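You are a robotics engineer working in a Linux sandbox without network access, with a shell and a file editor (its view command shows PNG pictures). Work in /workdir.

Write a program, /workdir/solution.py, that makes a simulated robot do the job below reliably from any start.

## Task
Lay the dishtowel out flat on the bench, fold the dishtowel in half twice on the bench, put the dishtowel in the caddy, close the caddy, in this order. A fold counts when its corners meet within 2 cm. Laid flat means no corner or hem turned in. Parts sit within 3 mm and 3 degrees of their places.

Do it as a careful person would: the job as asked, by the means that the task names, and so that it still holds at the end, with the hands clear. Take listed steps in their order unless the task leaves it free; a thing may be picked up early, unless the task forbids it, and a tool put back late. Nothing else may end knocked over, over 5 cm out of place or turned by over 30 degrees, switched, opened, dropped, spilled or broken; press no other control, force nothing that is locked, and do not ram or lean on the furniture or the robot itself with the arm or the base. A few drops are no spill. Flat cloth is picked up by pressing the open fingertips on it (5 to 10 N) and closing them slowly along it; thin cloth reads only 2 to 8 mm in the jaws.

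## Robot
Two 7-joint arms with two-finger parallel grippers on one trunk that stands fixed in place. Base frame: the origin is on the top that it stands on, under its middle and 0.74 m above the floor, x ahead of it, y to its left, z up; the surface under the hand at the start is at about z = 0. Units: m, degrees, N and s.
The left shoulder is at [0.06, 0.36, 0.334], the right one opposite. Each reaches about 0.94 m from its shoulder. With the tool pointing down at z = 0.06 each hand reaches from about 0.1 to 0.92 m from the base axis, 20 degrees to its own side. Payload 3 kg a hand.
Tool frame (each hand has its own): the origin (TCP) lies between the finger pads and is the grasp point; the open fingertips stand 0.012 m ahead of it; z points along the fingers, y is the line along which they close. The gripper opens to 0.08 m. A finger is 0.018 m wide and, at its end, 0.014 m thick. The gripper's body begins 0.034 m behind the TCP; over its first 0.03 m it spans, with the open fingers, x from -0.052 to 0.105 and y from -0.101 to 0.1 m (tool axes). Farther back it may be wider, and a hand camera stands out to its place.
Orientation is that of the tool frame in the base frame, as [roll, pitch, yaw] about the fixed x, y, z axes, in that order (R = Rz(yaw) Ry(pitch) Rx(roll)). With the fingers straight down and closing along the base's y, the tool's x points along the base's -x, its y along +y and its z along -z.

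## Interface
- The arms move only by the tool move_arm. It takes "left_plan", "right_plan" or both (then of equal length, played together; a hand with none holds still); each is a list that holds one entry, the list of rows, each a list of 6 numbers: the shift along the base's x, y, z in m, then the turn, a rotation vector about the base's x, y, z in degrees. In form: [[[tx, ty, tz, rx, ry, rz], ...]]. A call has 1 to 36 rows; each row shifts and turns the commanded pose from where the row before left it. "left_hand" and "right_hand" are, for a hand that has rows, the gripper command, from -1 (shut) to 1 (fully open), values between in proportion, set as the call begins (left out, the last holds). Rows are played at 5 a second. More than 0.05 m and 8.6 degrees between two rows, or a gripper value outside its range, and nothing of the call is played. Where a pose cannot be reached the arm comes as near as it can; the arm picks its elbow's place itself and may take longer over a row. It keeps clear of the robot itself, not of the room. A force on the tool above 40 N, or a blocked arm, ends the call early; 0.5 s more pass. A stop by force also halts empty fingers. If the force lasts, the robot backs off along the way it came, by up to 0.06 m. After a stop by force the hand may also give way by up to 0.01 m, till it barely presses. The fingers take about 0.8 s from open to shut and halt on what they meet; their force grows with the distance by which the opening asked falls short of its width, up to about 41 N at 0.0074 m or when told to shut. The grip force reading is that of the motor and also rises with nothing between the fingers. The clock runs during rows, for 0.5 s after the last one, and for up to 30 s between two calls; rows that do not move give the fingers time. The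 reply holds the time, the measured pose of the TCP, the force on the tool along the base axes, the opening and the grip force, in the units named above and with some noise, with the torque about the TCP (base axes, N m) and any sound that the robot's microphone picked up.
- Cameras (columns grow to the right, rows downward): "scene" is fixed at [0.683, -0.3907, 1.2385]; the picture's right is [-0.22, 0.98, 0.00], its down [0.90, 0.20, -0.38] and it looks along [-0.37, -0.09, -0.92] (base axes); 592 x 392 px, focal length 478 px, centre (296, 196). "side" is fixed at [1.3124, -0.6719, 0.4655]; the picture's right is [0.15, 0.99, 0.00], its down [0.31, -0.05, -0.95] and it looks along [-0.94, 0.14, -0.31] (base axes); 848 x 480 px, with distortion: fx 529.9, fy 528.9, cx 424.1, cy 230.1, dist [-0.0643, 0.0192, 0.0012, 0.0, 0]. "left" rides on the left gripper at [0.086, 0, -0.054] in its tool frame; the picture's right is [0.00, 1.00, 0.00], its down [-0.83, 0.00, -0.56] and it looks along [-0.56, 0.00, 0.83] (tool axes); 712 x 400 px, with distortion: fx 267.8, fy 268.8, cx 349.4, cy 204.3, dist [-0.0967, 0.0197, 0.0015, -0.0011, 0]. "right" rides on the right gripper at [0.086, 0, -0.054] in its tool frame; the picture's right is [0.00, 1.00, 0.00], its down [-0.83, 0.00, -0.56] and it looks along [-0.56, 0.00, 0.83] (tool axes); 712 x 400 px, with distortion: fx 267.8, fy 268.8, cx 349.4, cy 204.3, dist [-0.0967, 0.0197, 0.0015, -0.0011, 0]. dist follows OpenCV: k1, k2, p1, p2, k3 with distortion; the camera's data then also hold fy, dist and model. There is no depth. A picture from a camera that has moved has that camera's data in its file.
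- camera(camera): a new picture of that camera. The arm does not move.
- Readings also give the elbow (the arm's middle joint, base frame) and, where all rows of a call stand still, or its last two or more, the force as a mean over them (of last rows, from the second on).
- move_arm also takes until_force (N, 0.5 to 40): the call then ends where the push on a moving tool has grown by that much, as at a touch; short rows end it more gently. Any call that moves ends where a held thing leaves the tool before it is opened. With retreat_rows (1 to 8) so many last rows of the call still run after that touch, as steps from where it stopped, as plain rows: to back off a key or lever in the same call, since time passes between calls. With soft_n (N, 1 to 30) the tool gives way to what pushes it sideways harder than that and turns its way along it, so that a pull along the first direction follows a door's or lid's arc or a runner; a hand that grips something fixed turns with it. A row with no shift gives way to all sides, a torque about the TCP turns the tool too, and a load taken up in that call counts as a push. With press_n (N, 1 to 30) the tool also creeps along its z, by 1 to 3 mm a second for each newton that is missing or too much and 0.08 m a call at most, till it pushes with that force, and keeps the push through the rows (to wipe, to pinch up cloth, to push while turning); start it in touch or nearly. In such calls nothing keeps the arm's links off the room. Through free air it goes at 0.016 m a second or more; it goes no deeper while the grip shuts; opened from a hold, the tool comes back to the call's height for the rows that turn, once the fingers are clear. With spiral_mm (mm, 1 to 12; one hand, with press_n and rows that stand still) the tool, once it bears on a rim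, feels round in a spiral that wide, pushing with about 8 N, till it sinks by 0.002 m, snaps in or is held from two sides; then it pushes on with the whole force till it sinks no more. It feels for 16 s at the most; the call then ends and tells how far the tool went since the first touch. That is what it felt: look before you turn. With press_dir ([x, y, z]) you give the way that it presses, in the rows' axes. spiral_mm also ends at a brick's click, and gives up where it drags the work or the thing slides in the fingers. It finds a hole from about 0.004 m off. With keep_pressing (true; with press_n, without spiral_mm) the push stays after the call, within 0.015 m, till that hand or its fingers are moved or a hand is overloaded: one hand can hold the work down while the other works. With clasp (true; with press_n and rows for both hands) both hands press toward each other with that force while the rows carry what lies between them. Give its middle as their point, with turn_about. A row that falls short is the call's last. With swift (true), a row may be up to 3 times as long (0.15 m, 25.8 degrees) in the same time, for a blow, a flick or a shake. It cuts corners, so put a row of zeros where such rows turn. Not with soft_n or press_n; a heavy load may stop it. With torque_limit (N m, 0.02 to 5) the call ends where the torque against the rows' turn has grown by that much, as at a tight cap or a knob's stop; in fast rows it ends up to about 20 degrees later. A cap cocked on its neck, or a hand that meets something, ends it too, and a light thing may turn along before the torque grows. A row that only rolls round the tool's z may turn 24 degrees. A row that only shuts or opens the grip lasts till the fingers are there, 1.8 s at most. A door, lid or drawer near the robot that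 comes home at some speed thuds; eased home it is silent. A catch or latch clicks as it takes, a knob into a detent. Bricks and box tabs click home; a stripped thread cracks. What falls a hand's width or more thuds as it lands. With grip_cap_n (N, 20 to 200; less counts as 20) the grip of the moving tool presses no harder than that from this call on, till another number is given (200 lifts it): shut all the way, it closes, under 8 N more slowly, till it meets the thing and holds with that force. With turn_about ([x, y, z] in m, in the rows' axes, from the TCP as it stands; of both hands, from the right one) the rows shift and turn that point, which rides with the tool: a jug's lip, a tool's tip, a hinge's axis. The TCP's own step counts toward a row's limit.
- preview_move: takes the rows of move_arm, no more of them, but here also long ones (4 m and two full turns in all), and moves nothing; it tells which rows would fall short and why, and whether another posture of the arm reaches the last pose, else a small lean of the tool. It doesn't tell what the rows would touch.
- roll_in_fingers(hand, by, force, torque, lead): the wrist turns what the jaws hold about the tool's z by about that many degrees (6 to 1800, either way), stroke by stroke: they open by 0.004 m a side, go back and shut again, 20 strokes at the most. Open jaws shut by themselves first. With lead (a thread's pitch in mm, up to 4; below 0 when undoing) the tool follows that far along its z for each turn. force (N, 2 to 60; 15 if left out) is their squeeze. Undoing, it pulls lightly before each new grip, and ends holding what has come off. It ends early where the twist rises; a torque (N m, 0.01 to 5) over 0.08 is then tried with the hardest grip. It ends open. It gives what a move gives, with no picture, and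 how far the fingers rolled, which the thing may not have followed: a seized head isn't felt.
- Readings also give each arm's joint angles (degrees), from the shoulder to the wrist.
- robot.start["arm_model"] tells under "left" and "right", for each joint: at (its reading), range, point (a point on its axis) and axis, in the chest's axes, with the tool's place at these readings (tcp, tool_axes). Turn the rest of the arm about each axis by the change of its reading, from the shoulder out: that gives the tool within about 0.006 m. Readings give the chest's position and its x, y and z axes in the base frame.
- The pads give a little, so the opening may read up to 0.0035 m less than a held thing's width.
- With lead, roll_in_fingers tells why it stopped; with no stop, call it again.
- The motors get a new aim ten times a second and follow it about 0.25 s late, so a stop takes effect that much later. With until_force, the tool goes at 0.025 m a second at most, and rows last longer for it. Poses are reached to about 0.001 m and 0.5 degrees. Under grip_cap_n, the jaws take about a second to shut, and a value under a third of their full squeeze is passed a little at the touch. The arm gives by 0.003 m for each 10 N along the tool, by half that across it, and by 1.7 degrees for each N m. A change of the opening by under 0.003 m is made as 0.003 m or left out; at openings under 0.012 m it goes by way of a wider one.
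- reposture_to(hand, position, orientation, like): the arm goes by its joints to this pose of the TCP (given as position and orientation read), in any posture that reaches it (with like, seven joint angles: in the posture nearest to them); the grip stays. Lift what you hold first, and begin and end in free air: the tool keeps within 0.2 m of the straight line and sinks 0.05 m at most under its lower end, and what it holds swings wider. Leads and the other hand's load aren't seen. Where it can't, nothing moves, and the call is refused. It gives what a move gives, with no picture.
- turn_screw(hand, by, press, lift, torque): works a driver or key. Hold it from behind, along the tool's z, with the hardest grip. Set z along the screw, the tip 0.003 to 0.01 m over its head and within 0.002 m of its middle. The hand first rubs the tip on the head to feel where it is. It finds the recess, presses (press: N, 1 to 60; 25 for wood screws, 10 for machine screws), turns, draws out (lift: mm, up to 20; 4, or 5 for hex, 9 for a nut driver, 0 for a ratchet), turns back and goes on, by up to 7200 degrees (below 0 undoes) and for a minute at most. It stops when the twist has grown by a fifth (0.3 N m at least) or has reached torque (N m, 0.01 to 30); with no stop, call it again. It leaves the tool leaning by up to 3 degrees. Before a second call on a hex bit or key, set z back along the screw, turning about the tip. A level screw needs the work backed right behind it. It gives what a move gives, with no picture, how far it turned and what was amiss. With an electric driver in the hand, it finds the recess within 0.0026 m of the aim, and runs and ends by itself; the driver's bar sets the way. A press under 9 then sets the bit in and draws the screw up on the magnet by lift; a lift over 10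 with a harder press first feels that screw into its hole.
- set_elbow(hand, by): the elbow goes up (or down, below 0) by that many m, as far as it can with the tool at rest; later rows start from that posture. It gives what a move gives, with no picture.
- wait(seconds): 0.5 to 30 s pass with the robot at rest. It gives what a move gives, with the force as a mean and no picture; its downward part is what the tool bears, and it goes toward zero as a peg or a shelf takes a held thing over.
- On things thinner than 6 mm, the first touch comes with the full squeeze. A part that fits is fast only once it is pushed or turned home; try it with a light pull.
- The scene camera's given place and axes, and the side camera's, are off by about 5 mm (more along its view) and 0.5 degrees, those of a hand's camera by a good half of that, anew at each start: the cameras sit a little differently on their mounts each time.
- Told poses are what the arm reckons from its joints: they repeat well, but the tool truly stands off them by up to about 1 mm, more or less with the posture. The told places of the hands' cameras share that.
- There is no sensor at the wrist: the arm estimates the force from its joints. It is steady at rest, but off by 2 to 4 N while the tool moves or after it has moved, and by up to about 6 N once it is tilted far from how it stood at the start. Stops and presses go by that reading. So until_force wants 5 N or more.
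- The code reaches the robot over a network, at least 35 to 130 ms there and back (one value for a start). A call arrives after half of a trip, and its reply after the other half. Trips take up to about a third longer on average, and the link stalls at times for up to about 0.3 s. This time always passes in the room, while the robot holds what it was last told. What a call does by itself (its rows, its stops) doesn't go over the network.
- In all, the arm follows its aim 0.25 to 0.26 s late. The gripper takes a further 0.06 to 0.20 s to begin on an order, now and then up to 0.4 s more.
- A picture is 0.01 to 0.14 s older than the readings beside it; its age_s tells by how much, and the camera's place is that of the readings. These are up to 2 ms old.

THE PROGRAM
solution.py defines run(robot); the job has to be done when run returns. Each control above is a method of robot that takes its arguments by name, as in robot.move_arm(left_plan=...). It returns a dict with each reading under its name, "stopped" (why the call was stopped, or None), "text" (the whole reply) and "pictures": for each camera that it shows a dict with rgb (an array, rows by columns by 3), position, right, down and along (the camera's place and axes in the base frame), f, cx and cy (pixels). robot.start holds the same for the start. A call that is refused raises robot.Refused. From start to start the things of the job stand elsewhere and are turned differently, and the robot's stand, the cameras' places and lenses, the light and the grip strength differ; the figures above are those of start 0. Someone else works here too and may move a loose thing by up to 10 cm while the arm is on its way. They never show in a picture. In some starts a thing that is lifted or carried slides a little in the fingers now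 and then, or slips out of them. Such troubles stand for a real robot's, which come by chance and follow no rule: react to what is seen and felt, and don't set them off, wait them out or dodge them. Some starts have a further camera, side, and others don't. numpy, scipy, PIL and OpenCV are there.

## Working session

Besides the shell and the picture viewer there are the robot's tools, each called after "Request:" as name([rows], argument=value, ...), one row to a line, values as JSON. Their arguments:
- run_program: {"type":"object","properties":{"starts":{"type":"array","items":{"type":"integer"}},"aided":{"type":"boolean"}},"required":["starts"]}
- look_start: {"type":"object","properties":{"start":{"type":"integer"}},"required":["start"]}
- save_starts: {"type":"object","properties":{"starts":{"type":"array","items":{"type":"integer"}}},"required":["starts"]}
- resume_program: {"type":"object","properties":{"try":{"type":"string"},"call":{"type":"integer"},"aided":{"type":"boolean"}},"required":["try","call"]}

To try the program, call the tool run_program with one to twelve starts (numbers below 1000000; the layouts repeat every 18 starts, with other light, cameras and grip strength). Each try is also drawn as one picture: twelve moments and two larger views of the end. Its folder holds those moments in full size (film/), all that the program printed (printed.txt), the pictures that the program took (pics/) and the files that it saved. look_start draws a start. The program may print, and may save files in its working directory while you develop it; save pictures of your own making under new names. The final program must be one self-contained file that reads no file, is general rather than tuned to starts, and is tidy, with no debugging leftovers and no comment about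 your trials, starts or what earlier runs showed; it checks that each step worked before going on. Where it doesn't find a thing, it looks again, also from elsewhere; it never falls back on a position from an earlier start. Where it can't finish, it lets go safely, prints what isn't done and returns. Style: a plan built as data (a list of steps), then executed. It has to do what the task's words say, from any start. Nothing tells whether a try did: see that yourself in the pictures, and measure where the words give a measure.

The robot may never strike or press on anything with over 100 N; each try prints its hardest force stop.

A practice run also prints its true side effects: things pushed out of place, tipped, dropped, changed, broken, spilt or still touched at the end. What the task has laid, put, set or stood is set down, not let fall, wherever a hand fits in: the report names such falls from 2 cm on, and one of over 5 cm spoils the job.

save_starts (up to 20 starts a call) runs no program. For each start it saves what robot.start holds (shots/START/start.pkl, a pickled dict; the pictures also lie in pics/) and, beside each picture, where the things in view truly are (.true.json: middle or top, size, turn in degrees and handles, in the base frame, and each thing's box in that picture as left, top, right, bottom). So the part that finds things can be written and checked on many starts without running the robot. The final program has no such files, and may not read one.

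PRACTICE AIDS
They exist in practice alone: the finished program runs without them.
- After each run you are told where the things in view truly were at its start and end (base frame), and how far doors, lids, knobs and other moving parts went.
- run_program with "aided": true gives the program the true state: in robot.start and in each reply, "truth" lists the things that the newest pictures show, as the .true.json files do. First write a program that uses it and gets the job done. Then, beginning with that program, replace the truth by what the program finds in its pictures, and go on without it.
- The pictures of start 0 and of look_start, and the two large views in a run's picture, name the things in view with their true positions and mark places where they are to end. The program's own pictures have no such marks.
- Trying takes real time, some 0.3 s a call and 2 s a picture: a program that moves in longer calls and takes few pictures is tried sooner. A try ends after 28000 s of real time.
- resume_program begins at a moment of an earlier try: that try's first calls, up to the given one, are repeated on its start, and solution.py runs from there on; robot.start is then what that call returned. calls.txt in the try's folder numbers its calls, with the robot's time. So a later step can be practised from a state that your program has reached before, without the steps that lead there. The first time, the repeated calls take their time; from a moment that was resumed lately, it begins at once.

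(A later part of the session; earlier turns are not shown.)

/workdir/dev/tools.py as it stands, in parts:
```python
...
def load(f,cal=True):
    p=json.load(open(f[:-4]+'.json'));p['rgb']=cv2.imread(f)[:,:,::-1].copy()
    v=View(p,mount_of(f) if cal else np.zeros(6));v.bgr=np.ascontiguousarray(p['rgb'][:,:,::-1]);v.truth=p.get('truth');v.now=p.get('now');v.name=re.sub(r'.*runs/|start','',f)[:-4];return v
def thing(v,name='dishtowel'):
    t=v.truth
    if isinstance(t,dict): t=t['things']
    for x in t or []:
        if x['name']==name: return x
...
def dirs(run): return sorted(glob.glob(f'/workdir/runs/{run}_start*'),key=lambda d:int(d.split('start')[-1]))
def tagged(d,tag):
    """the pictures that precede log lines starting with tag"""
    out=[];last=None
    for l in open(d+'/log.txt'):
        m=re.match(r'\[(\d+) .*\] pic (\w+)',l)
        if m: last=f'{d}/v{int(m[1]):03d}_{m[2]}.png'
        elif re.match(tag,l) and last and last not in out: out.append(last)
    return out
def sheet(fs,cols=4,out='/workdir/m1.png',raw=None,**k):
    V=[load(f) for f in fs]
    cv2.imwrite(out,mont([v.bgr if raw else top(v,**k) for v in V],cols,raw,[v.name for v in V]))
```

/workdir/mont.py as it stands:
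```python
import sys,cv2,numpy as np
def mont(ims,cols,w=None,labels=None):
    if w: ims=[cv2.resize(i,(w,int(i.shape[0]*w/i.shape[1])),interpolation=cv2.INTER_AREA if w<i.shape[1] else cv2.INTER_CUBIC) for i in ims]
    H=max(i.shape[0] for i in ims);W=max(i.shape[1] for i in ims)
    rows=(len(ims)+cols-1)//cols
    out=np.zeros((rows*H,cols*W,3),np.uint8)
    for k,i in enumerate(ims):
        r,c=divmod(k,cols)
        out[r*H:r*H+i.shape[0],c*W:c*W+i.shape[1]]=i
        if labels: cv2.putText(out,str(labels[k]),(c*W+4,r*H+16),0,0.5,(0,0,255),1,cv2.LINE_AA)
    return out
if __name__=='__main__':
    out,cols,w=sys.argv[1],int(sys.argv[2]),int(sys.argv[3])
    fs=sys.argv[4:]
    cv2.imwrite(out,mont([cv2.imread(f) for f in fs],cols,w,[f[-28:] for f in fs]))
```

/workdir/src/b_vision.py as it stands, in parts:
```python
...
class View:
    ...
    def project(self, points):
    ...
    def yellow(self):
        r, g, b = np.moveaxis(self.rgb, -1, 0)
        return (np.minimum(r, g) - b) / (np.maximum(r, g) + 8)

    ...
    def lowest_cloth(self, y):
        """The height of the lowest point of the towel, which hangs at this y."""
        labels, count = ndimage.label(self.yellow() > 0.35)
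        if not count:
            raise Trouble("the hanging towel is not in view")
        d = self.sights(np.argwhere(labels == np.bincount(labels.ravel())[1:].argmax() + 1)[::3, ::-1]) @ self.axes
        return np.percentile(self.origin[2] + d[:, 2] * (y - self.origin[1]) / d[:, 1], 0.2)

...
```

```bash
cd /workdir && ./lg 034_start101 170 | sed 's/ t=[0-9.]*//' | head -125
```

```text
STEP find the caddy
[1] L[0.48,0.401,0.3] F0.3 g80.0/0 j-18  
[2] R[0.39,-0.4,0.3] F2.2 g80.0/0 j14  
[3] pic right [[0.115,-0.878,0.003],[0.187,-0.72,0.003],[-0.006,-0.729,0.003],[0.018,-0.957,0.003]] 0.32 0.057
  shape caddy True [0.3452,-0.0359] -0.3955 {'caddy': 1.1,'lid': 31.7}
  shape lid False [0.378,-0.8322] -72.2141 {'caddy': 15.8,'lid': 3.2}
[4] R[0.386,-0.037,0.33] F1.5 g80.0/0 j38  
[5] pic right [[0.115,-0.878,0.003],[0.187,-0.72,0.003],[-0.006,-0.729,0.003],[0.018,-0.957,0.003]] 0.32 0.057
  shape caddy True [0.3429,-0.0366] -0.331 {'caddy': 0.4,'lid': 11.5}
BOX caddy [0.3429,-0.0366] -0.331 err [0.927,3.4066] -0.331 z 0.028 0
[6] R[0.382,-0.036,0.29] F2.0 g80.0/0 j38  
[7] pic right [[0.115,-0.878,0.003],[0.187,-0.72,0.003],[-0.006,-0.729,0.003],[0.018,-0.957,0.003]] 0.32 0.057
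[8] R[0.343,0.003,0.24] F1.3 g80.0/0 j46  
[9] pic right [[0.115,-0.878,0.003],[0.187,-0.72,0.003],[-0.006,-0.729,0.003],[0.018,-0.957,0.003]] 0.32 0.057
[10] R[0.303,-0.029,0.34] F-0.4 g80.0/0 j30  
[11] pic right [[0.115,-0.878,0.003],[0.187,-0.72,0.003],[-0.006,-0.729,0.003],[0.018,-0.957,0.003]] 0.32 0.057
MOUNT [-1.563,0.6168,-3.7165,-0.7218,3.0891,0.3992] [0.89,0.8,0.71]
BOX caddy [0.3423,-0.0395] -0.3453 err [0.2971,0.5469] -0.3453 z 0.028 0
BOX caddy [0.3423,-0.0395] -0.348 err [0.3143,0.4657] -0.348 z 0.028 0
BOX caddy [0.3424,-0.0394] -0.3321 err [0.4247,0.5531] -0.3321 z 0.028 0
STEP make room on the bench
[12] R[0.383,-0.036,0.3] F2.0 g80.0/0 j45  
[13] pic right [[0.115,-0.878,0.003],[0.187,-0.72,0.003],[-0.006,-0.729,0.003],[0.018,-0.957,0.003]] 0.32 0.057
  shape caddy True [0.3423,-0.0395] -0.3676 {'caddy': 0.8,'lid': 13.7}
BOX caddy [0.3423,-0.0395] -0.3676 err [0.3,0.4518] -0.3676 z 0.028 0
[14] R[0.39,-0.4,0.3] F2.1 g80.0/0 j18  
[15] pic right [[0.115,-0.878,0.003],[0.187,-0.72,0.003],[-0.006,-0.729,0.003],[0.018,-0.957,0.003]] 0.32 0.057
  shape caddy True [0.3443,-0.0364] -0.2879 {'caddy': 1.0,'lid': 32.1}
  shape lid False [0.3783,-0.8391] -72.1012 {'caddy': 12.9,'lid': 1.1}
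[16] R[0.139,-0.75,0.33] F1.5 g80.0/0 j-14  
[17] pic right [[0.115,-0.878,0.003],[0.187,-0.72,0.003],[-0.006,-0.729,0.003],[0.018,-0.957,0.003]] 0.32 0.057
  shape caddy False [0.3505,-0.0327] -0.5339 {'caddy': 0.8,'lid': 12.0}
  shape lid False [0.3804,-0.8417] -72.1125 {'caddy': 0.2,'lid': 0.2}
[18] R[0.391,0.001,0.301] F2.0 g80.0/0 j38  
[19] pic right [[0.115,-0.878,0.003],[0.187,-0.72,0.003],[-0.006,-0.729,0.003],[0.018,-0.957,0.003]] 0.32 0.057
  shape caddy True [0.3422,-0.0394] -0.3392 {'caddy': 0.8,'lid': 14.5}
[20] R[0.389,-0.75,0.33] F1.3 g80.0/0 j1  
[21] pic right [[0.115,-0.878,0.003],[0.187,-0.72,0.003],[-0.006,-0.729,0.003],[0.018,-0.957,0.003]] 0.32 0.057
  shape lid True [0.3798,-0.8392] -72.1152 {'caddy': 20.1,'lid': 0.7}
  shape lid False [0.3717,-0.2518] 1.0414 {'caddy': 36.9,'lid': 1.8}
[22] R[0.421,-0.84,0.299] F1.1 g80.0/0 j-2  
[23] pic right [[0.115,-0.878,0.003],[0.187,-0.72,0.003],[-0.006,-0.729,0.003],[0.018,-0.957,0.003]] 0.32 0.057
  shape lid True [0.3808,-0.8399] -72.0975 {'caddy': 21.7,'lid': 0.7}
BOX lid [0.3808,-0.8399] -72.0975 err [-0.2324,0.1375] -0.0975 z 0.018 0
[24] R[0.38,-0.839,0.12] F2.9 g50.0/0 j-7 
[25] R[0.382,-0.84,0.056] F2.0 g50.0/0 j-6  
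[26] R[0.3804,-0.8394,0.0295] F2.6 g50.0/0 j-6 until_force=6 
[27] R[0.38,-0.839,0.03] F2.4 g17.9/31 j-6 
[28] R[0.4,-0.81,0.035] F-1.0 g17.9/32 j9  
[29] R[0.4001,-0.8103,0.0297] F2.7 g17.9/31 j8 until_force=6 TOUCH
[30] R[0.4,-0.81,0.03] F2.2 g50.0/0 j8 
[31] R[0.4,-0.81,0.139] F0.3 g50.0/0 j11  
[32] R[0.44,-0.81,0.301] F1.1 g50.0/0 j10  
[33] pic right [[0.115,-0.878,0.003],[0.187,-0.72,0.003],[-0.006,-0.729,0.003],[0.018,-0.957,0.003]] 0.32 0.057
  shape lid True [0.4012,-0.8096] -0.388 {'caddy': 20.9,'lid': 0.4}
BOX lid [0.4012,-0.8096] -0.388 err [0.1703,0.354] -0.388 z 0.018 0
STEP lay the towel flat
[34] R[0.391,-0.399,0.309] F2.2 g50.0/0 j27  
[35] pic right [[0.115,-0.878,0.003],[0.187,-0.72,0.003],[-0.006,-0.729,0.003],[0.018,-0.957,0.003]] 0.32 0.057
[36] R[0.178,-0.806,0.311] F0.9 g50.0/0 j-6  
[37] pic right [[0.115,-0.878,0.003],[0.187,-0.72,0.003],[-0.006,-0.729,0.003],[0.018,-0.957,0.003]] 0.32 0.057
TOWEL 0.3255 [0.0807,-0.8269] [-0.0294,0.9996] 0.2543 0.2176 [2.0,5.7,7.2,7.6,10.1]
TRUE flat? [[115,-878,3],[187,-720,3],[-6,-729,3],[18,-957,3]] 0.32 0.057
[38] R[0.018,-0.756,0.111] F2.1 g59.9/0 j-22 
[39] R[0.017,-0.756,0.07] F1.0 g59.9/0 j-13  
[40] R[0.0167,-0.7576,0.0284] F0.7 g59.9/0 j-5 until_force=5 TOUCH
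[41] R[0.0168,-0.7572,0.0228] F3.0 g59.9/0 j-4 press_n=8.00 
[42] R[0.0166,-0.7573,0.0211] F5.3 g59.9/0 j-3 press_n=8.00 
[43] R[0.0169,-0.7576,0.0204] F7.1 g59.9/0 j-3 press_n=8.00 
[44] R[0.018,-0.758,0.021] F7.4 g8.0/18 j-3 
[45] R[0.379,-0.224,0.497] F1.0 g6.8/15 j25  
[46] L[0.45,0.15,0.301] F0.9 g80.0/0 j-29  
[47] pic left [[0.388,-0.22,0.143],[0.362,-0.131,0.26],[0.372,-0.242,0.457],[0.443,-0.303,0.31]] 0.11 0.504
HANG 0.3228
[48] R[0.38,-0.557,0.1] F0.8 g6.8/15 j12  
[49] R[0.38,-0.558,0.029] F3.1 g6.8/15 j5  
[50] R[0.38,-0.558,0.028] F1.4 g60.4/0 j5 
[51] R[0.381,-0.557,0.111] F0.8 g60.4/0 j18  
[52] L[0.48,0.401,0.3] F1.1 g80.0/0 j-18  
[53] R[0.42,-0.441,0.31] F0.9 g60.4/0 j26  
[54] pic right [[0.361,-0.327,0.003],[0.355,-0.332,0.035],[0.35,-0.58,0.003],[0.378,-0.441,0.003]] 0.35 0.049
TOWEL 0.3546 [0.4023,-0.4405] [-0.0395,0.9992] 0.3108 0.1954 [2.5,5.3,5.6,8.1,10.6]
[55] R[0.429,-0.327,0.109] F2.2 g60.4/0 j14 
[56] R[0.428,-0.328,0.072] F1.2 g60.4/0 j12  
[57] R[0.429,-0.3278,0.0214] F4.6 g60.4/0 j3 until_force=5 TOUCH
[58] R[0.4289,-0.3281,0.0208] F7.3 g60.4/0 j3 press_n=8.00 
[59] R[0.429,-0.328,0.021] F8.8 g6.7/10 j3 
[60] R[0.379,-0.225,0.498] F0.6 g4.2/31 j35  
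[61] L[0.449,0.15,0.3] F1.8 g80.0/0 j-28  
[62] pic left [[0.381,-0.256,0.376],[0.41,-0.278,0.244],[0.385,-0.252,0.113],[0.344,-0.259,0.211]] 0.12 0.496
HANG 0.273
[63] R[0.38,-0.507,0.1] F1.2 g4.2/32 j64  
[64] R[0.38,-0.508,0.028] F2.2 g4.4/31 j26  
[65] R[0.38,-0.508,0.028] F2.2 g59.9/0 j26 
[66] R[0.38,-0.507,0.11] F0.0 g59.9/0 j69  
[67] L[0.479,0.4,0.3] F1.3 g80.0/0 j-16  
[68] R[0.42,-0.44,0.311] F0.8 g59.9/0 j58  
[69] pic right [[0.373,-0.446,0.003],[0.426,-0.366,0.007],[0.394,-0.323,0.003],[0.343,-0.315,0.002]] 0.4 0.04
TOWEL 0.4203 [0.3641,-0.3891] [0.5115,0.8593] 0.2833 0.2297 [4.6,4.8]
[70] R[0.375,-0.294,0.111] F2.0 g59.9/0 j36 
[71] R[0.376,-0.292,0.07] F1.7 g59.9/0 j36  
[72] R[0.3757,-0.2929,0.0272] F4.9 g60.0/0 j13 until_force=5 TOUCH
[73] R[0.3758,-0.2928,0.0263] F6.5 g60.0/1 j12 press_n=8.00 
[74] R[0.376,-0.293,0.027] F11.0 g14.6/30 j12 
[75] R[0.38,-0.225,0.498] F-0.2 g9.7/31 j40  
[76] L[0.45,0.15,0.3] F1.0 g80.0/0 j-26  
[77] pic left [[0.426,-0.24,0.214],[0.326,-0.203,0.384],[0.324,-0.22,0.379],[0.401,-0.277,0.414]] 0.13 0.517
HANG 0.2485
[78] R[0.38,-0.484,0.1] F0.7 g9.9/31 j95  
[79] R[0.38,-0.484,0.032] F14.3 g9.7/31 j114  
[80] R[0.38,-0.485,0.034] F4.0 g59.7/0 j114 
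[81] R[0.38,-0.484,0.104] F0.8 g59.9/0 j93  
[82] L[0.479,0.4,0.3] F1.0 g80.0/0 j-15  
[83] R[0.42,-0.439,0.31] F1.7 g59.9/0 j67  
[84] R[0.42,-0.439,0.31] F2.3 g59.9/0 j0 hand=right 
[85] pic right [[0.472,-0.241,0.007],[0.332,-0.422,0.003],[0.334,-0.406,0.003],[0.414,-0.499,0.002]] 0.42 0.043
TOWEL 0.431 [0.3732,-0.3892] [-0.0968,0.9953] 0.314 0.2308 [2.0,4.2,4.2,4.8,5.6]
[86] R[0.44,-0.276,0.11] F2.1 g59.9/0 j-1 
[87] R[0.439,-0.276,0.072] F2.0 g59.9/0 j-1  
[88] R[0.4388,-0.2763,0.0175] F3.7 g59.9/0 j-1 until_force=5 TOUCH
[89] R[0.4388,-0.2759,0.017] F6.9 g59.9/0 j-2 press_n=8.00 
[90] R[0.439,-0.276,0.016] F5.4 g4.6/32 j-2 
[91] R[0.378,-0.225,0.5] F-0.4 g4.2/31 j21  
[92] L[0.449,0.15,0.3] F1.7 g80.0/0 j-24  
[93] pic left [[0.378,-0.237,0.465],[0.42,-0.253,0.134],[0.315,-0.263,0.044],[0.331,-0.253,0.256]] 0.1 0.498
```

```bash
cd /workdir && for s in 101 102 108 109; do echo == $s; ./lg 034_start$s 150 | grep -E '^(MOUNT|TROUBLE|HANG|SPAN|LAY|STEP|REFUSED)|STOP|reach' | tr '\n' ';' | sed 's/;/; /g'; echo; done
```

```text
== 101
STEP find the caddy; MOUNT [-1.563,0.6168,-3.7165,-0.7218,3.0891,0.3992] [0.89,0.8,0.71]; STEP make room on the bench; STEP lay the towel flat; HANG 0.3228; HANG 0.273; HANG 0.2485; HANG 0.42; SPAN 0.3562; SPAN 0.3482; SPAN 0.3574; SPAN 0.3522; TROUBLE Trouble no long hem came to hand; STEP lay the towel flat; HANG 0.4575; SPAN 0.3658; LAY forward first; SPAN 0.3199; TROUBLE Trouble the left hand fell short of its pose; STEP lay the towel flat; HANG 0.2; HANG 0.359; TROUBLE Trouble the right hand fell short of its pose; STEP lay the towel flat; HANG 0.4721; SPAN 0.4124; LAY forward first; SPAN 0.3174; TROUBLE Trouble the left hand fell short of its pose; 
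== 102
STEP find the caddy; MOUNT [-1.3607,-3.4488,0.2627,5.7133,-5.2575,-4.3278] [0.94,0.87,0.85]; STEP make room on the bench; STEP lay the towel flat; HANG 0.363; HANG 0.3831; HANG 0.4496; SPAN 0.373; SPAN 0.4045; SPAN 0.3955; SPAN 0.3957; TROUBLE Trouble no long hem came to hand; STEP lay the towel flat; HANG 0.3277; HANG 0.3752; HANG 0.4049; HANG 0.4065; TROUBLE Trouble no corner of the towel came to hand; STEP lay the towel flat; HANG 0.3784; HANG 0.3927; HANG 0.3807; TROUBLE Trouble the right hand fell short of its pose; STEP lay the towel flat; HANG 0.3763; HANG 0.4183; HANG 0.4214; SPAN 0.3516; SPAN 0.3741; LAY backward first; SPAN 0.3309; HANG 0.3841; HANG 0.4257; SPAN 0.3696; LAY forward first; SPAN 0.3205; TROUBLE Trouble the left hand fell short of its pose; 
== 108
STEP find the caddy; MOUNT [-1.9844,3.2429,-3.1007,0.0652,-1.2393,-0.5461] [0.45,0.42,0.47]; STEP make room on the bench; STEP lay the towel flat; HANG 0.3948; HANG 0.3665; TROUBLE Trouble the right hand fell short of its pose; STEP lay the towel flat; HANG 0.4051; HANG 0.4163; HANG 0.4619; SPAN 0.4078; LAY forward first; SPAN 0.3064; TROUBLE Trouble the left hand fell short of its pose; [127 t=255.7] L[0.355,-0.281,0.16] F5.2 g7.0/36 j42  STOP in row 6 (left hand): the force on the tool passed its limit at 47  stops so far: 1,the hard; STEP lay the towel flat; HANG 0.4415; SPAN 0.3735; LAY forward first; SPAN 0.3175; TROUBLE Trouble the left hand fell short of its pose; [171 t=344.8] L[0.38,-0.261,0.121] F1.2 g6.7/22 j27  STOP in row 6 (right hand): the held thing left the tool;  the commanded  stops so far: 1,the hard; STEP lay the towel flat; TROUBLE Trouble the right hand holds nothing; 
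== 109
STEP find the caddy; MOUNT [3.2281,-1.4472,-1.7144,-2.2471,-3.1262,-0.5141] [0.37,0.23,0.22]; STEP make room on the bench; STEP lay the towel flat; HANG 0.4668; SPAN 0.4061; LAY forward first; SPAN 0.3028; TROUBLE Trouble the left hand fell short of its pose; [69 t=124.4] L[0.351,-0.278,0.155] F0.6 g4.5/40 j23  STOP in row 6 (left hand): the force on the tool passed its limit at 50  stops so far: 1,the hard; STEP lay the towel flat; HANG 0.4385; SPAN 0.3888; SPAN 0.4045; LAY backward first; SPAN 0.3241; HANG 0.2822; TROUBLE Trouble the right hand fell short of its pose; STEP lay the towel flat; TROUBLE Trouble the right hand fell short of its pose; STEP lay the towel flat; TROUBLE Trouble the right hand fell short of its pose; 
```

```bash
cd /workdir && ls runs | tr '\n' ' '; for d in runs/01[012]_start*; do echo "$d: $(grep -E '^(hang|span|WAY|TROUBLE|first|tip)' $d/log.txt | cut -c1-40| tr '\n' ';')"; done | cut -c1-260
```

```text
002_start0 003_start0 004_start0 004_start1 004_start5 005_start0 005_start11 005_start13 005_start2 005_start3 005_start6 005_start7 005_start9 006_start0 006_start11 006_start12 006_start13 006_start14 006_start17 006_start3 006_start4 006_start5 006_start6 006_start8 006_start9 007_start4 008_start4 009_start4 010_start4 011_start0 011_start11 011_start12 011_start13 011_start14 011_start17 011_start3 011_start4 011_start5 011_start6 011_start8 011_start9 012_start12 013_start12 014_start12 015_start12 016_start12 017_start12 018_start12 019_start12 020_start12 021_start12 022_start12 023_start12 024_start12 025_start12 026_start12 027_start12 028_start12 029_start12 030_start12 031_start12 032_start12 033_start12 034_start101 034_start102 034_start108 034_start109 runs/010_start4: 
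runs/011_start0: first [-0.042 -0.913] 1.321034651608032;first [ 0.031 -0.676] 4.089114021644971;hang 0.4342659534115113;tip [ 0.416 -0.257] 1.7213414888975227 -;span 0.40859999999999996;WAY back;span 0.31429999999999997;
runs/011_start11: first [ 0.017 -0.962] 2.4381099399048374;first [-0.022 -0.735] 5.767735428981886;hang 0.3168190095846515;tip [ 0.446 -0.239] 2.828226423325872 -1;span 0.29690000000000005;WAY back;TROUBLE short;
runs/011_start12: first [-0.027 -0.957] 2.8472681511099327;first [-0.043 -0.717] 5.389101513454145;hang 0.46368644122167024;tip [ 0.39  -0.266] 2.454840009692656 -8;span 0.4101;span 0.39749999999999996;WAY forth;span 0.30369999999999997;
runs/011_start13: first [-0.001 -0.96 ] 3.978963307782024;hang 0.40499369657588347;tip [ 0.391 -0.271] 7.325825806575626 -1;span 0.30469999999999997;span 0.3822;WAY forth;span 0.31779999999999997;
runs/011_start14: first [-0.046 -0.773] 5.869980478830158;hang 0.32340160515770855;tip [ 0.452 -0.234] 1.6831087389983113 -;span 0.3659;span 0.37529999999999997;WAY forth;span 0.29580000000000006;
runs/011_start17: first [ 0.059 -0.718] 6.141483109690932;hang 0.33749817195576387;tip [ 0.342 -0.263] 9.955965384705447 -7;span 0.2675;span 0.2741;TROUBLE short;
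runs/011_start3: first [-0.063 -0.884] 1.886310012177439;first [-0.011 -0.644] 2.972868458828086;first [ 0.177 -0.72 ] 8.274517876806788;hang 0.45586318176823454;tip [ 0.367 -0.271] 1.950965031193959 -9;span 0.3841;WAY back;span 0.3065;
runs/011_start4: first [ 0.041 -0.714] 5.548799483655349;hang 0.3435320834167202;tip [ 0.383 -0.274] 2.5434291321712954 -;span 0.2722;TROUBLE short;
runs/011_start5: first [-0.028 -0.83 ] 4.950607719559942;hang 0.427483290602231;tip [ 0.417 -0.232] 1.7399957906223342 -;span 0.4163;span 0.40570000000000006;WAY forth;span 0.29960000000000003;
runs/011_start6: first [-0.016 -0.829] 1.8882659316418164;hang 0.4367271090972089;tip [ 0.293 -0.263] 3.3076503655043017 -;span 0.3971;WAY back;span 0.3030999999999999;
runs/011_start8: first [-0.023 -0.714] 4.925626296416055;hang 0.34548025799501614;tip [ 0.409 -0.235] 1.516711766925963 -1;span 0.3166;TROUBLE short;
runs/011_start9: first [-0.053 -0.948] 1.7220991330090543;hang 0.4126950482339536;tip [ 0.391 -0.251] 1.2103071253343465 -;span 0.3218;span 0.4129999999999999;WAY forth;span 0.3217;
runs/012_start12: 
```

```bash
cd /workdir && python3 - <<'E'
exec(open('dev/tools.py').read())
fs=[]
for d in dirs('034')[:2]:
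    f=tagged(d,'TOWEL|  cand')
    fs+=f[:15]
sheet(fs[:30],6,box=(.12,.58,-.75,-.1),cell=.002)
E
```

```text
(no output)
```

View /workdir/m1.png

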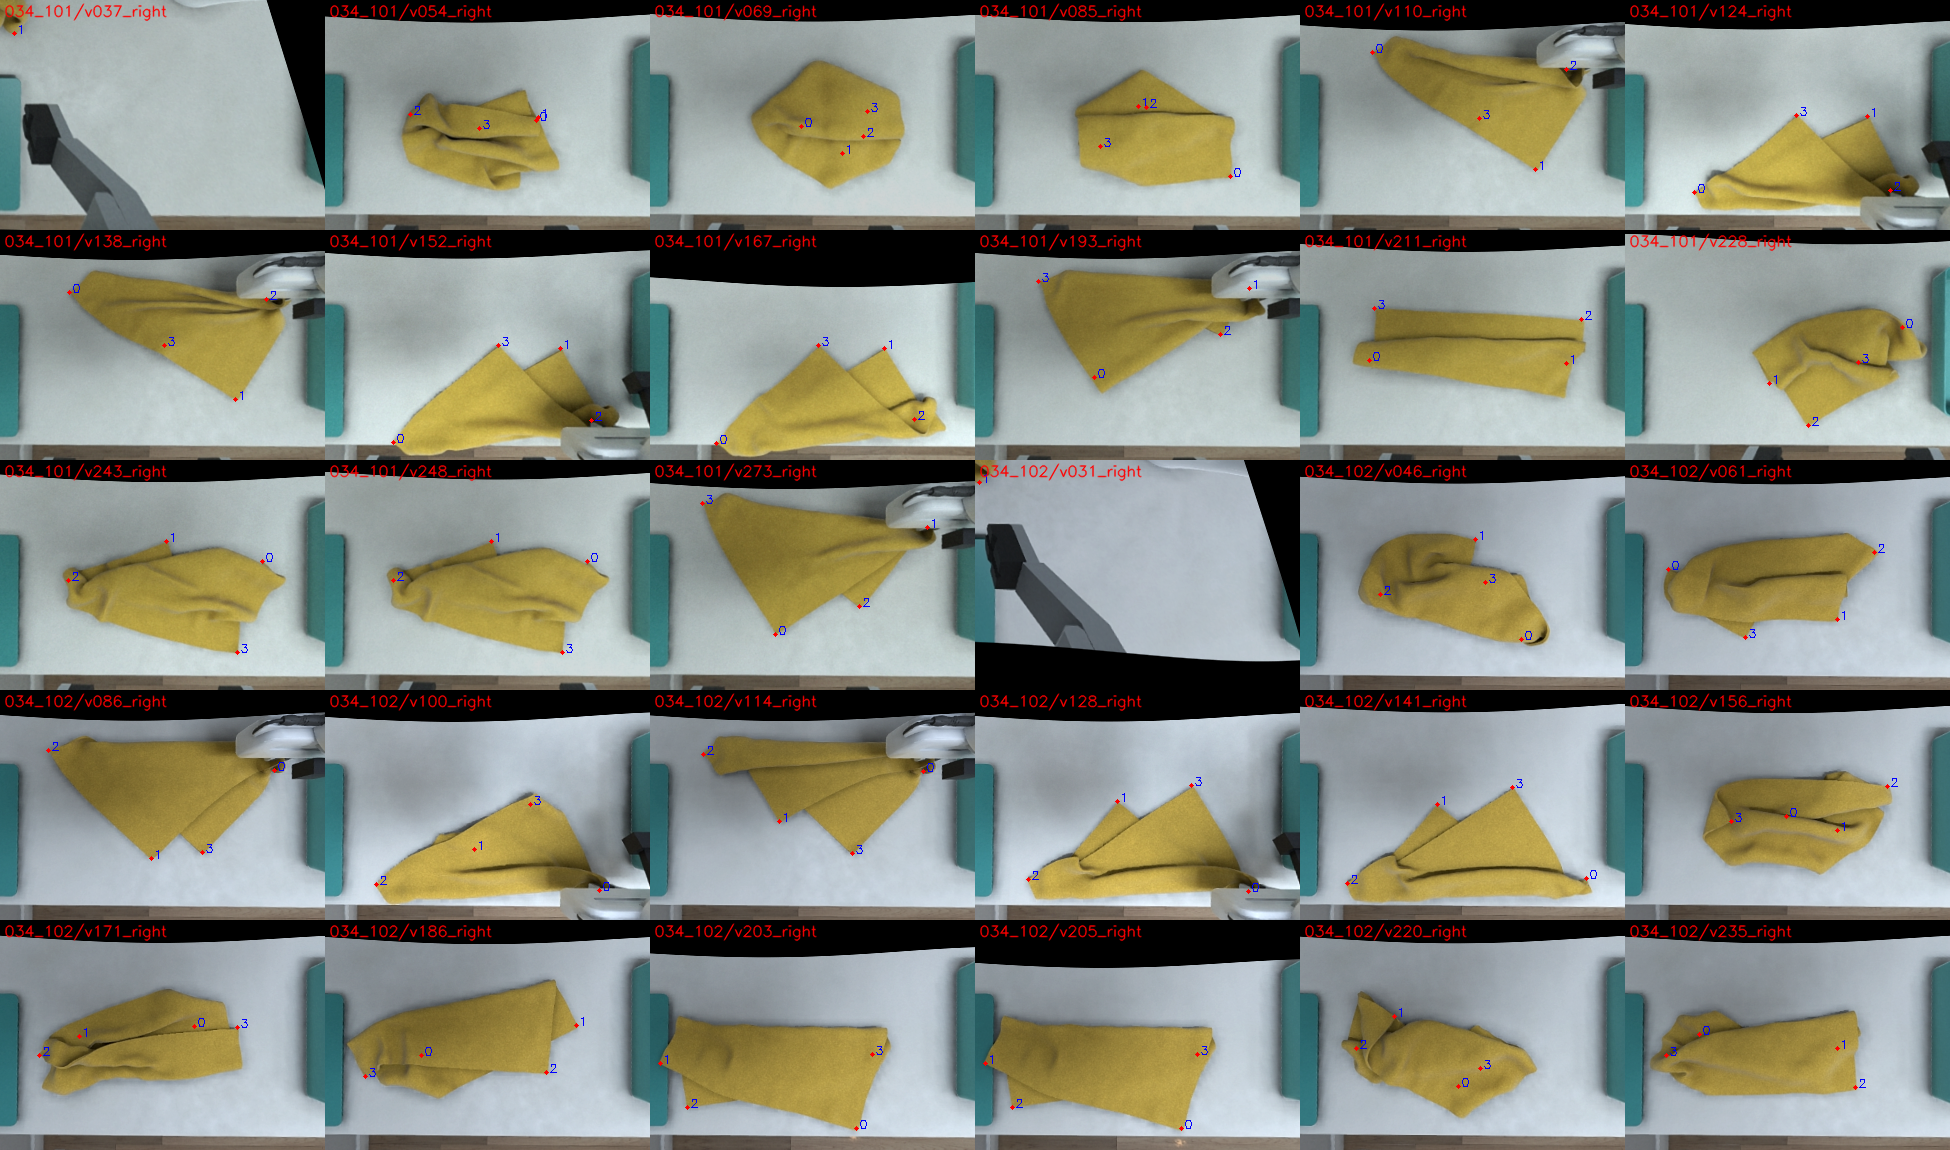

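```bash
cd /workdir && python3 - <<'E'
exec(open('dev/tools.py').read())
fs=[]
for d in dirs('034'):
    fs+=tagged(d,'HANG')[:4]
ims=[];lab=[]
for f in fs:
    v=load(f);t=thing(v);im=v.bgr.copy()
    m=v.yellow()>.35; im[m&~ndimage.binary_erosion(m)]=(0,0,255)
    for c in t['own_corners']:
        cv2.circle(im,tuple(v.project(np.array(c)).round().astype(int)),3,(255,0,0),-1)
    ims.append(im[:,200:520]);lab.append('%s L%.2f true%.2f'%(v.name[4:12],.5-v.lowest_cloth(-.225),.5-min(c[2] for c in t['own_corners'])))
cv2.imwrite('m1.png',mont(ims,6,None,lab))
E
```

```text
(no output)
```

View /workdir/m1.png

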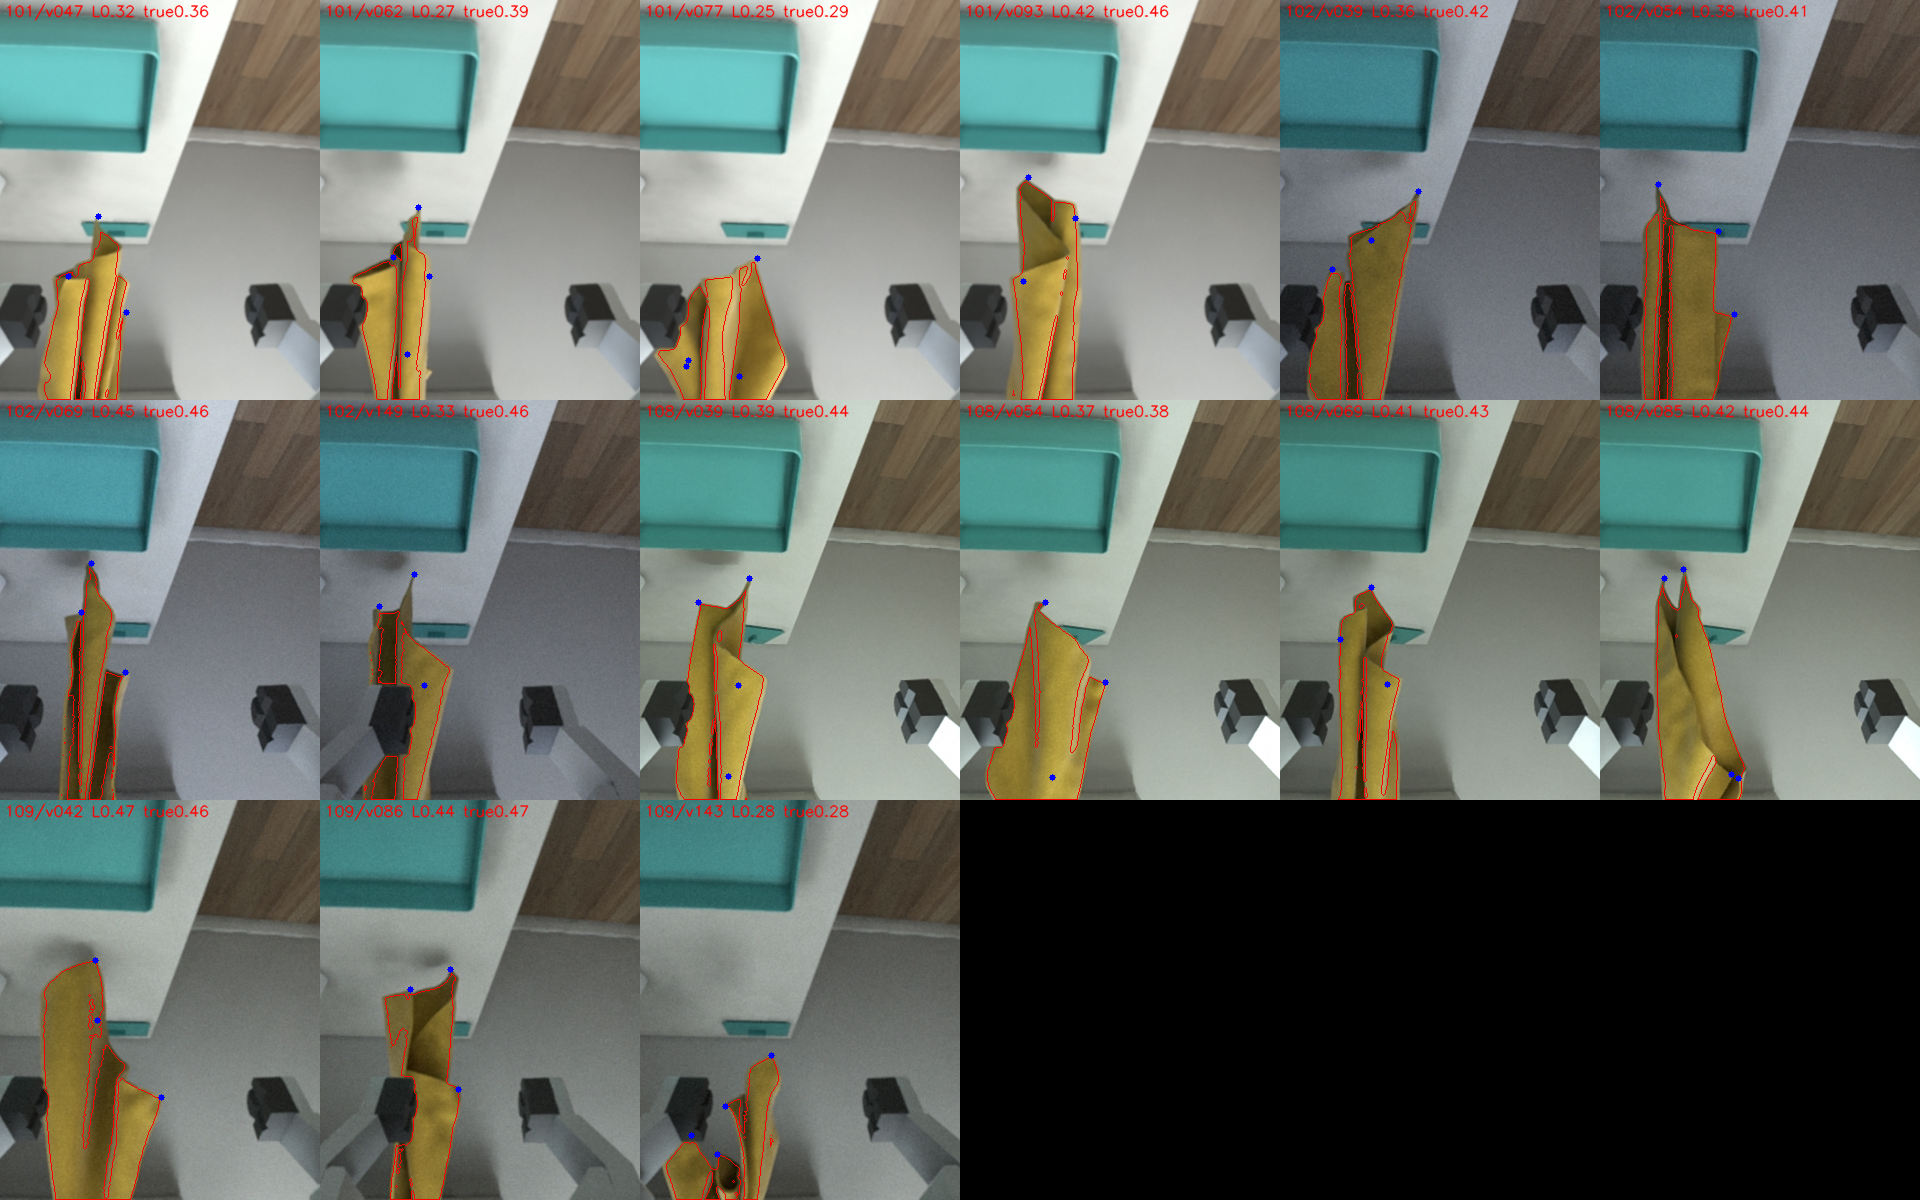

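```bash
cd /workdir && for s in 101 102 108 109; do echo == $s; tail -n 3 runs/034_start$s/log.txt | grep -o 't=[0-9.]* rt=[0-9]*' | tail -1; ./lg 034_start$s 230 | sed 's/ t=[0-9.]*//' | grep -B2 'fell short' | grep -v '^--' | head -24; done
```

```text
== 101
t=585.0 rt=2006
[204] L[0.233,-0.255,0.317] F0.3 g9.9/30 j1 R[0.21,-0.575,0.31] F0.4 g3.2/31 j-10   row 2: the arm would meet the other arm; short by 0.024 m and 0.0 degrees)
    joints [73.6,16.3,0.7,99.1,-0.1,64.4,44.4] [-44.7,-56.2,-10.2,166.8,-8.8,69.1,-67.3]
TROUBLE Trouble the left hand fell short of its pose
[245] R[0.362,-0.232,0.106] F0.1 g59.9/0 j-74   row 1: the arm would meet the robot's body; short by 0.035 m and 1.0 degrees)
    joints [88.9,-10.4,-74.4,163.3,-164.1,16.6,-29.6]
TROUBLE Trouble the right hand fell short of its pose
[282] L[0.224,-0.255,0.315] F0.7 g5.1/31 j-1 R[0.21,-0.573,0.31] F1.7 g3.6/31 j-16   row 2: the arm would meet the other arm; short by 0.014 m and 0.0 degrees)
    joints [76.2,16.0,-1.3,99.9,0.4,64.1,44.9] [-38.7,-57.5,-15.6,166.7,-13.6,70.4,-62.5]
TROUBLE Trouble the left hand fell short of its pose
== 102
t=810.0 rt=2593
[253] R[0.3464,-0.3301,0.0706] F1.0 g60.2/0 j-74 until_force=5  row 1: joint 4 at its end (1 is at the shoulder); short by 0.003 m and 0.0 degrees)
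    joints [73.4,-1.4,-74.2,174.0,-26.1,6.7,-168.0]
TROUBLE Trouble the right hand fell short of its pose
[394] L[0.228,-0.254,0.316] F0.2 g7.8/12 j8 R[0.21,-0.575,0.309] F0.9 g4.0/30 j-13   row 2: the arm would meet the other arm; short by 0.018 m and 0.0 degrees)
    joints [67.4,16.2,8.2,99.6,-2.8,64.4,46.6] [-41.7,-56.8,-13.0,166.9,-11.6,69.3,-64.5]
TROUBLE Trouble the left hand fell short of its pose
== 108
t=369.5 rt=1232
[57] R[0.382,-0.603,0.036] F1.5 g59.7/0 j3 
[58] R[0.38,-0.602,0.101] F-1.4 g59.7/0 j6  
TROUBLE Trouble the right hand fell short of its pose
[126] L[0.26,-0.256,0.327] F0.4 g7.8/18 j52 R[0.241,-0.567,0.32] F-1.2 g4.3/41 j17   row 1: the arm would meet the other arm; short by 0.021 m and 0.0 degrees)
    joints [28.3,26.2,52.3,95.0,-22.1,69.8,55.5] [-66.6,-54.5,16.7,163.7,14.1,70.2,-81.7]
TROUBLE Trouble the left hand fell short of its pose
[170] L[0.231,-0.254,0.317] F1.3 g6.7/22 j38 R[0.21,-0.572,0.311] F0.7 g5.9/5 j-10   row 2: the arm would meet the other arm; short by 0.022 m and 0.0 degrees) stops so far: 1,the hardest at 47 N
    joints [40.6,20.1,38.5,99.0,-13.5,65.6,53.1] [-44.5,-57.1,-10.1,167.2,-8.7,69.3,-66.7]
TROUBLE Trouble the left hand fell short of its pose
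== 109
t=312.0 rt=1133
[68] L[0.224,-0.254,0.314] F-0.9 g4.6/39 j30 R[0.21,-0.558,0.31] F0.5 g3.6/40 j-13   row 2: the arm would meet the other arm; short by 0.014 m and 0.0 degrees)
    joints [48.8,18.1,29.6,99.7,-9.7,64.8,51.3] [-39.3,-60.6,-12.9,168.4,-11.8,71.8,-61.9]
TROUBLE Trouble the left hand fell short of its pose
[146] R[0.38,-0.517,0.036] F0.9 g60.0/0 j-3  stops so far: 1,the hardest at 50 N
[147] R[0.38,-0.517,0.102] F-0.9 g60.0/0 j-8   stops so far: 1,the hardest at 50 N
TROUBLE Trouble the right hand fell short of its pose
[153] R[0.3359,-0.4576,0.0715] F-0.3 g60.0/0 j-78 until_force=5  row 2: joint 4 at its end (1 is at the shoulder); short by 0.003 m and 0.0 degrees) stops so far: 1,the hardest at 50 N
    joints [52.9,-0.9,-78.3,174.1,-22.0,5.1,-29.8]
TROUBLE Trouble the right hand fell short of its pose
[159] R[0.3375,-0.4558,0.072] F-0.9 g60.0/0 j-83 until_force=5  row 2: the arm would meet the robot's body; short by 0.004 m and 0.0 degrees) stops so far: 1,the hardest at 50 N
    joints [58.1,-0.9,-83.3,173.7,-24.0,5.4,-29.2]
TROUBLE Trouble the right hand fell short of its pose
```

```bash
cd /workdir && for s in 101 102 108 109; do echo == $s; ./lg 034_start$s 200 | grep -E -B1 '^  cand' | grep -v '^--' | sed 's/pic right.*//; s/ t=[0-9.]*//' | tr '\n' ' ' | sed 's/\[\([0-9]*\)\] /\n[\1]/g'; echo; done; cat dev/kin.py; grep -B3 -A1 'joint 4' runs/034_start109/log.txt | cut -c1-250 | head
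```

```text
== 101

[110]   cand [0.4599,-0.2769] flaw 1.7 dist 0.207 seen 0.77 aim 0.95   cand [0.2258,-0.6024] flaw 2.5 dist 0.381 seen 0.24 aim 0.70   cand [0.1918,-0.5623] flaw 5.5 dist 0.346 seen 0.95 aim 1.00 
[124]   cand [0.3543,-0.2631] flaw 1.6 dist 0.151 seen 0.66 aim 0.98   cand [0.3497,-0.406] flaw 2.3 dist 0.236 seen 0.92 aim 0.99 
[138]   cand [0.4607,-0.2763] flaw 1.9 dist 0.207 seen 0.76 aim 0.96   cand [0.2456,-0.6089] flaw 2.0 dist 0.386 seen 0.48 aim 0.67   cand [0.2006,-0.5666] flaw 5.3 dist 0.349 seen 0.99 aim 1.00 
[152]   cand [0.3586,-0.2779] flaw 1.4 dist 0.151 seen 0.65 aim 0.99   cand [0.3505,-0.4036] flaw 2.0 dist 0.234 seen 0.92 aim 0.99   cand [0.546,-0.6148] flaw 5.7 dist 0.394 seen 0.97 aim 0.99 
[193]   cand [0.4456,-0.4979] flaw 1.6 dist 0.331 seen 0.98 aim 1.00 
[273]   cand [0.4666,-0.4984] flaw 1.3 dist 0.343 seen 0.98 aim 0.99 
== 102

[86]   cand [0.4468,-0.3461] flaw 1.6 dist 0.223 seen 0.87 aim 0.98   cand [0.4586,-0.4471] flaw 2.1 dist 0.298 seen 0.95 aim 1.00   cand [0.2408,-0.6527] flaw 3.0 dist 0.429 seen 0.34 aim 0.92 
[100]   cand [0.51,-0.6501] flaw 3.9 dist 0.426 seen 0.57 aim 0.72   cand [0.3279,-0.3315] flaw 4.3 dist 0.203 seen 0.35 aim 0.92   cand [0.5481,-0.6221] flaw 5.6 dist 0.401 seen 0.93 aim 1.00 
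[114]   cand [0.383,-0.4916] flaw 1.2 dist 0.294 seen 0.92 aim 1.00   cand [0.4471,-0.3462] flaw 1.6 dist 0.223 seen 0.88 aim 0.98   cand [0.2886,-0.6137] flaw 4.1 dist 0.391 seen 0.91 aim 0.99   cand [0.2477,-0.6405] flaw 4.4 dist 0.417 seen 0.20 aim 0.60 
[128]   cand [0.3133,-0.3143] flaw 1.3 dist 0.208 seen 0.92 aim 0.99   cand [0.344,-0.4639] flaw 1.5 dist 0.287 seen 0.42 aim 0.99   cand [0.5008,-0.6453] flaw 4.8 dist 0.422 seen 0.84 aim 0.78 
[311]   cand [0.2285,-0.6396] flaw 2.3 dist 0.416 seen 0.52 aim 0.90   cand [0.2971,-0.6087] flaw 5.6 dist 0.386 seen 0.96 aim 1.00 
[325]   cand [0.4277,-0.6296] flaw 1.7 dist 0.412 seen 0.82 aim 0.91   cand [0.3722,-0.2164] flaw 2.3 dist 0.128 seen 0.55 aim 0.96   cand [0.5311,-0.6072] flaw 3.3 dist 0.384 seen 0.98 aim 1.00 
[385]   cand [0.4828,-0.5152] flaw 1.3 dist 0.366 seen 0.94 aim 0.99 
== 108

[117]   cand [0.4169,-0.3313] flaw 2.0 dist 0.190 seen 0.75 aim 1.00   cand [0.4528,-0.5031] flaw 2.3 dist 0.339 seen 0.91 aim 1.00 
[161]   cand [0.4017,-0.5528] flaw 1.5 dist 0.359 seen 0.99 aim 0.98 
== 109

[59]   cand [0.1959,-0.6442] flaw 1.5 dist 0.426 seen 0.29 aim 0.87   cand [0.4581,-0.5017] flaw 1.9 dist 0.341 seen 0.96 aim 0.99 
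[103]   cand [0.4047,-0.246] flaw 1.6 dist 0.146 seen 0.41 aim 0.99   cand [0.2723,-0.5749] flaw 5.7 dist 0.351 seen 0.87 aim 0.97 
[117]   cand [0.3547,-0.2829] flaw 1.6 dist 0.157 seen 0.63 aim 0.99   cand [0.3549,-0.5014] flaw 2.1 dist 0.314 seen 0.70 aim 0.98   cand [0.5454,-0.5647] flaw 2.8 dist 0.344 seen 0.98 aim 0.99 
import numpy as np,pickle
from scipy.spatial.transform import Rotation as Rot
S=pickle.load(open('/workdir/shots/0/start.pkl','rb'))
CH=np.array([0,0,0.334])
def fk(h,q):
    m=S['arm_model'][h]; R=np.eye(3); t=np.zeros(3); ax=[];pt=[]
    for i in range(7):
        a=R@np.array(m['axis'][i]); a/=np.linalg.norm(a); p=R@np.array(m['point'][i])+t
        ax.append(a);pt.append(p+CH)
        r=Rot.from_rotvec(a*np.radians(q[i]-m['at'][i])).as_matrix()
        R=r@R; t=r@(t-p)+p
    return R@np.array(m['tcp'])+t+CH, R@np.array(m['tool_axes']).T, np.array(ax),np.array(pt)
def ik(h,p,R,q,it=60):
    m=S['arm_model'][h]; lo,hi=np.array(m['range']).T; q=np.array(q,float)
    for _ in range(it):
        x,Q,ax,pt=fk(h,q)
        e=np.r_[p-x,0.3*Rot.from_matrix(R@Q.T).as_rotvec()]
        J=np.r_[np.cross(ax,x-pt).T,0.3*ax.T]
        Ji=J.T@np.linalg.inv(J@J.T+1e-4*np.eye(6))
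        u=(q-(lo+hi)/2)/((hi-lo)/2)
        dq=Ji@e+(np.eye(7)-Ji@J)@(-0.1*u**5-0.03*np.radians(q[2])*np.eye(7)[2])
        q=np.clip(q+np.degrees(np.clip(dq,-.2,.2)),lo,hi)
    return q,np.linalg.norm(e),pt
def walk(h,ways,q=None,show=True):
    q=np.array(S['arm_model'][h]['at'] if q is None else q)
    for p,R in ways:
        x,Q,_,_=fk(h,q); rv=Rot.from_matrix(R@Q.T).as_rotvec(); worst=0
        for s in np.linspace(0,1,9)[1:]:
            q,e,pt=ik(h,x+s*(np.array(p)-x),Rot.from_rotvec(rv*s).as_matrix()@Q,q,15 if s<1 else 40); worst=max(worst,e)
        if show: print(h[0],np.round(p,2),'err %.3f worst %.3f'%(e,worst),np.round(q).astype(int),'elbow',pt[3].round(2),'wrist',pt[5].round(2))
    return q
def down(yaw=0.0, lean=0.0):
    return Rot.from_euler('z',yaw,degrees=True).as_matrix()@Rot.from_euler('y',-lean,degrees=True).as_matrix()@np.diag([-1.,1,-1])
TOWEL 0.2828 [0.4017, -0.4121] [0.4606, 0.8876] 0.3135 0.1732 [2.7, 5.8, 6.2, 10.8, 12.5]
TRUE flat? [[315, -412, 4], [337, -349, 20], [465, -268, 5], [349, -464, 3]] 0.28 0.07
[151 t=300.9 rt=1117] R[0.337, -0.456, 0.11] F-0.1 g60.0/0 j-49 right_hand=0.50  stops so far: 1, the hardest at 50 N
[152 t=302.1 rt=1119] R[0.336, -0.457, 0.074] F-0.3 g60.0/0 j-65   row 1: joint 4 at its end (1 is at the shoulder); short by 0.004 m and 0.0 degrees) stops so far: 1, the hardest at 50 N
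    joints [37.7, -2.1, -64.7, 173.9, -27.3, 6.4, -26.2]
[153 t=303.1 rt=1121] R[0.3359, -0.4576, 0.0715] F-0.3 g60.0/0 j-78 until_force=5  row 2: joint 4 at its end (1 is at the shoulder); short by 0.003 m and 0.0 degrees) stops so far: 1, the hardest at 50 N
    joints [52.9, -0.9, -78.3, 174.1, -22.0, 5.1, -29.8]
```

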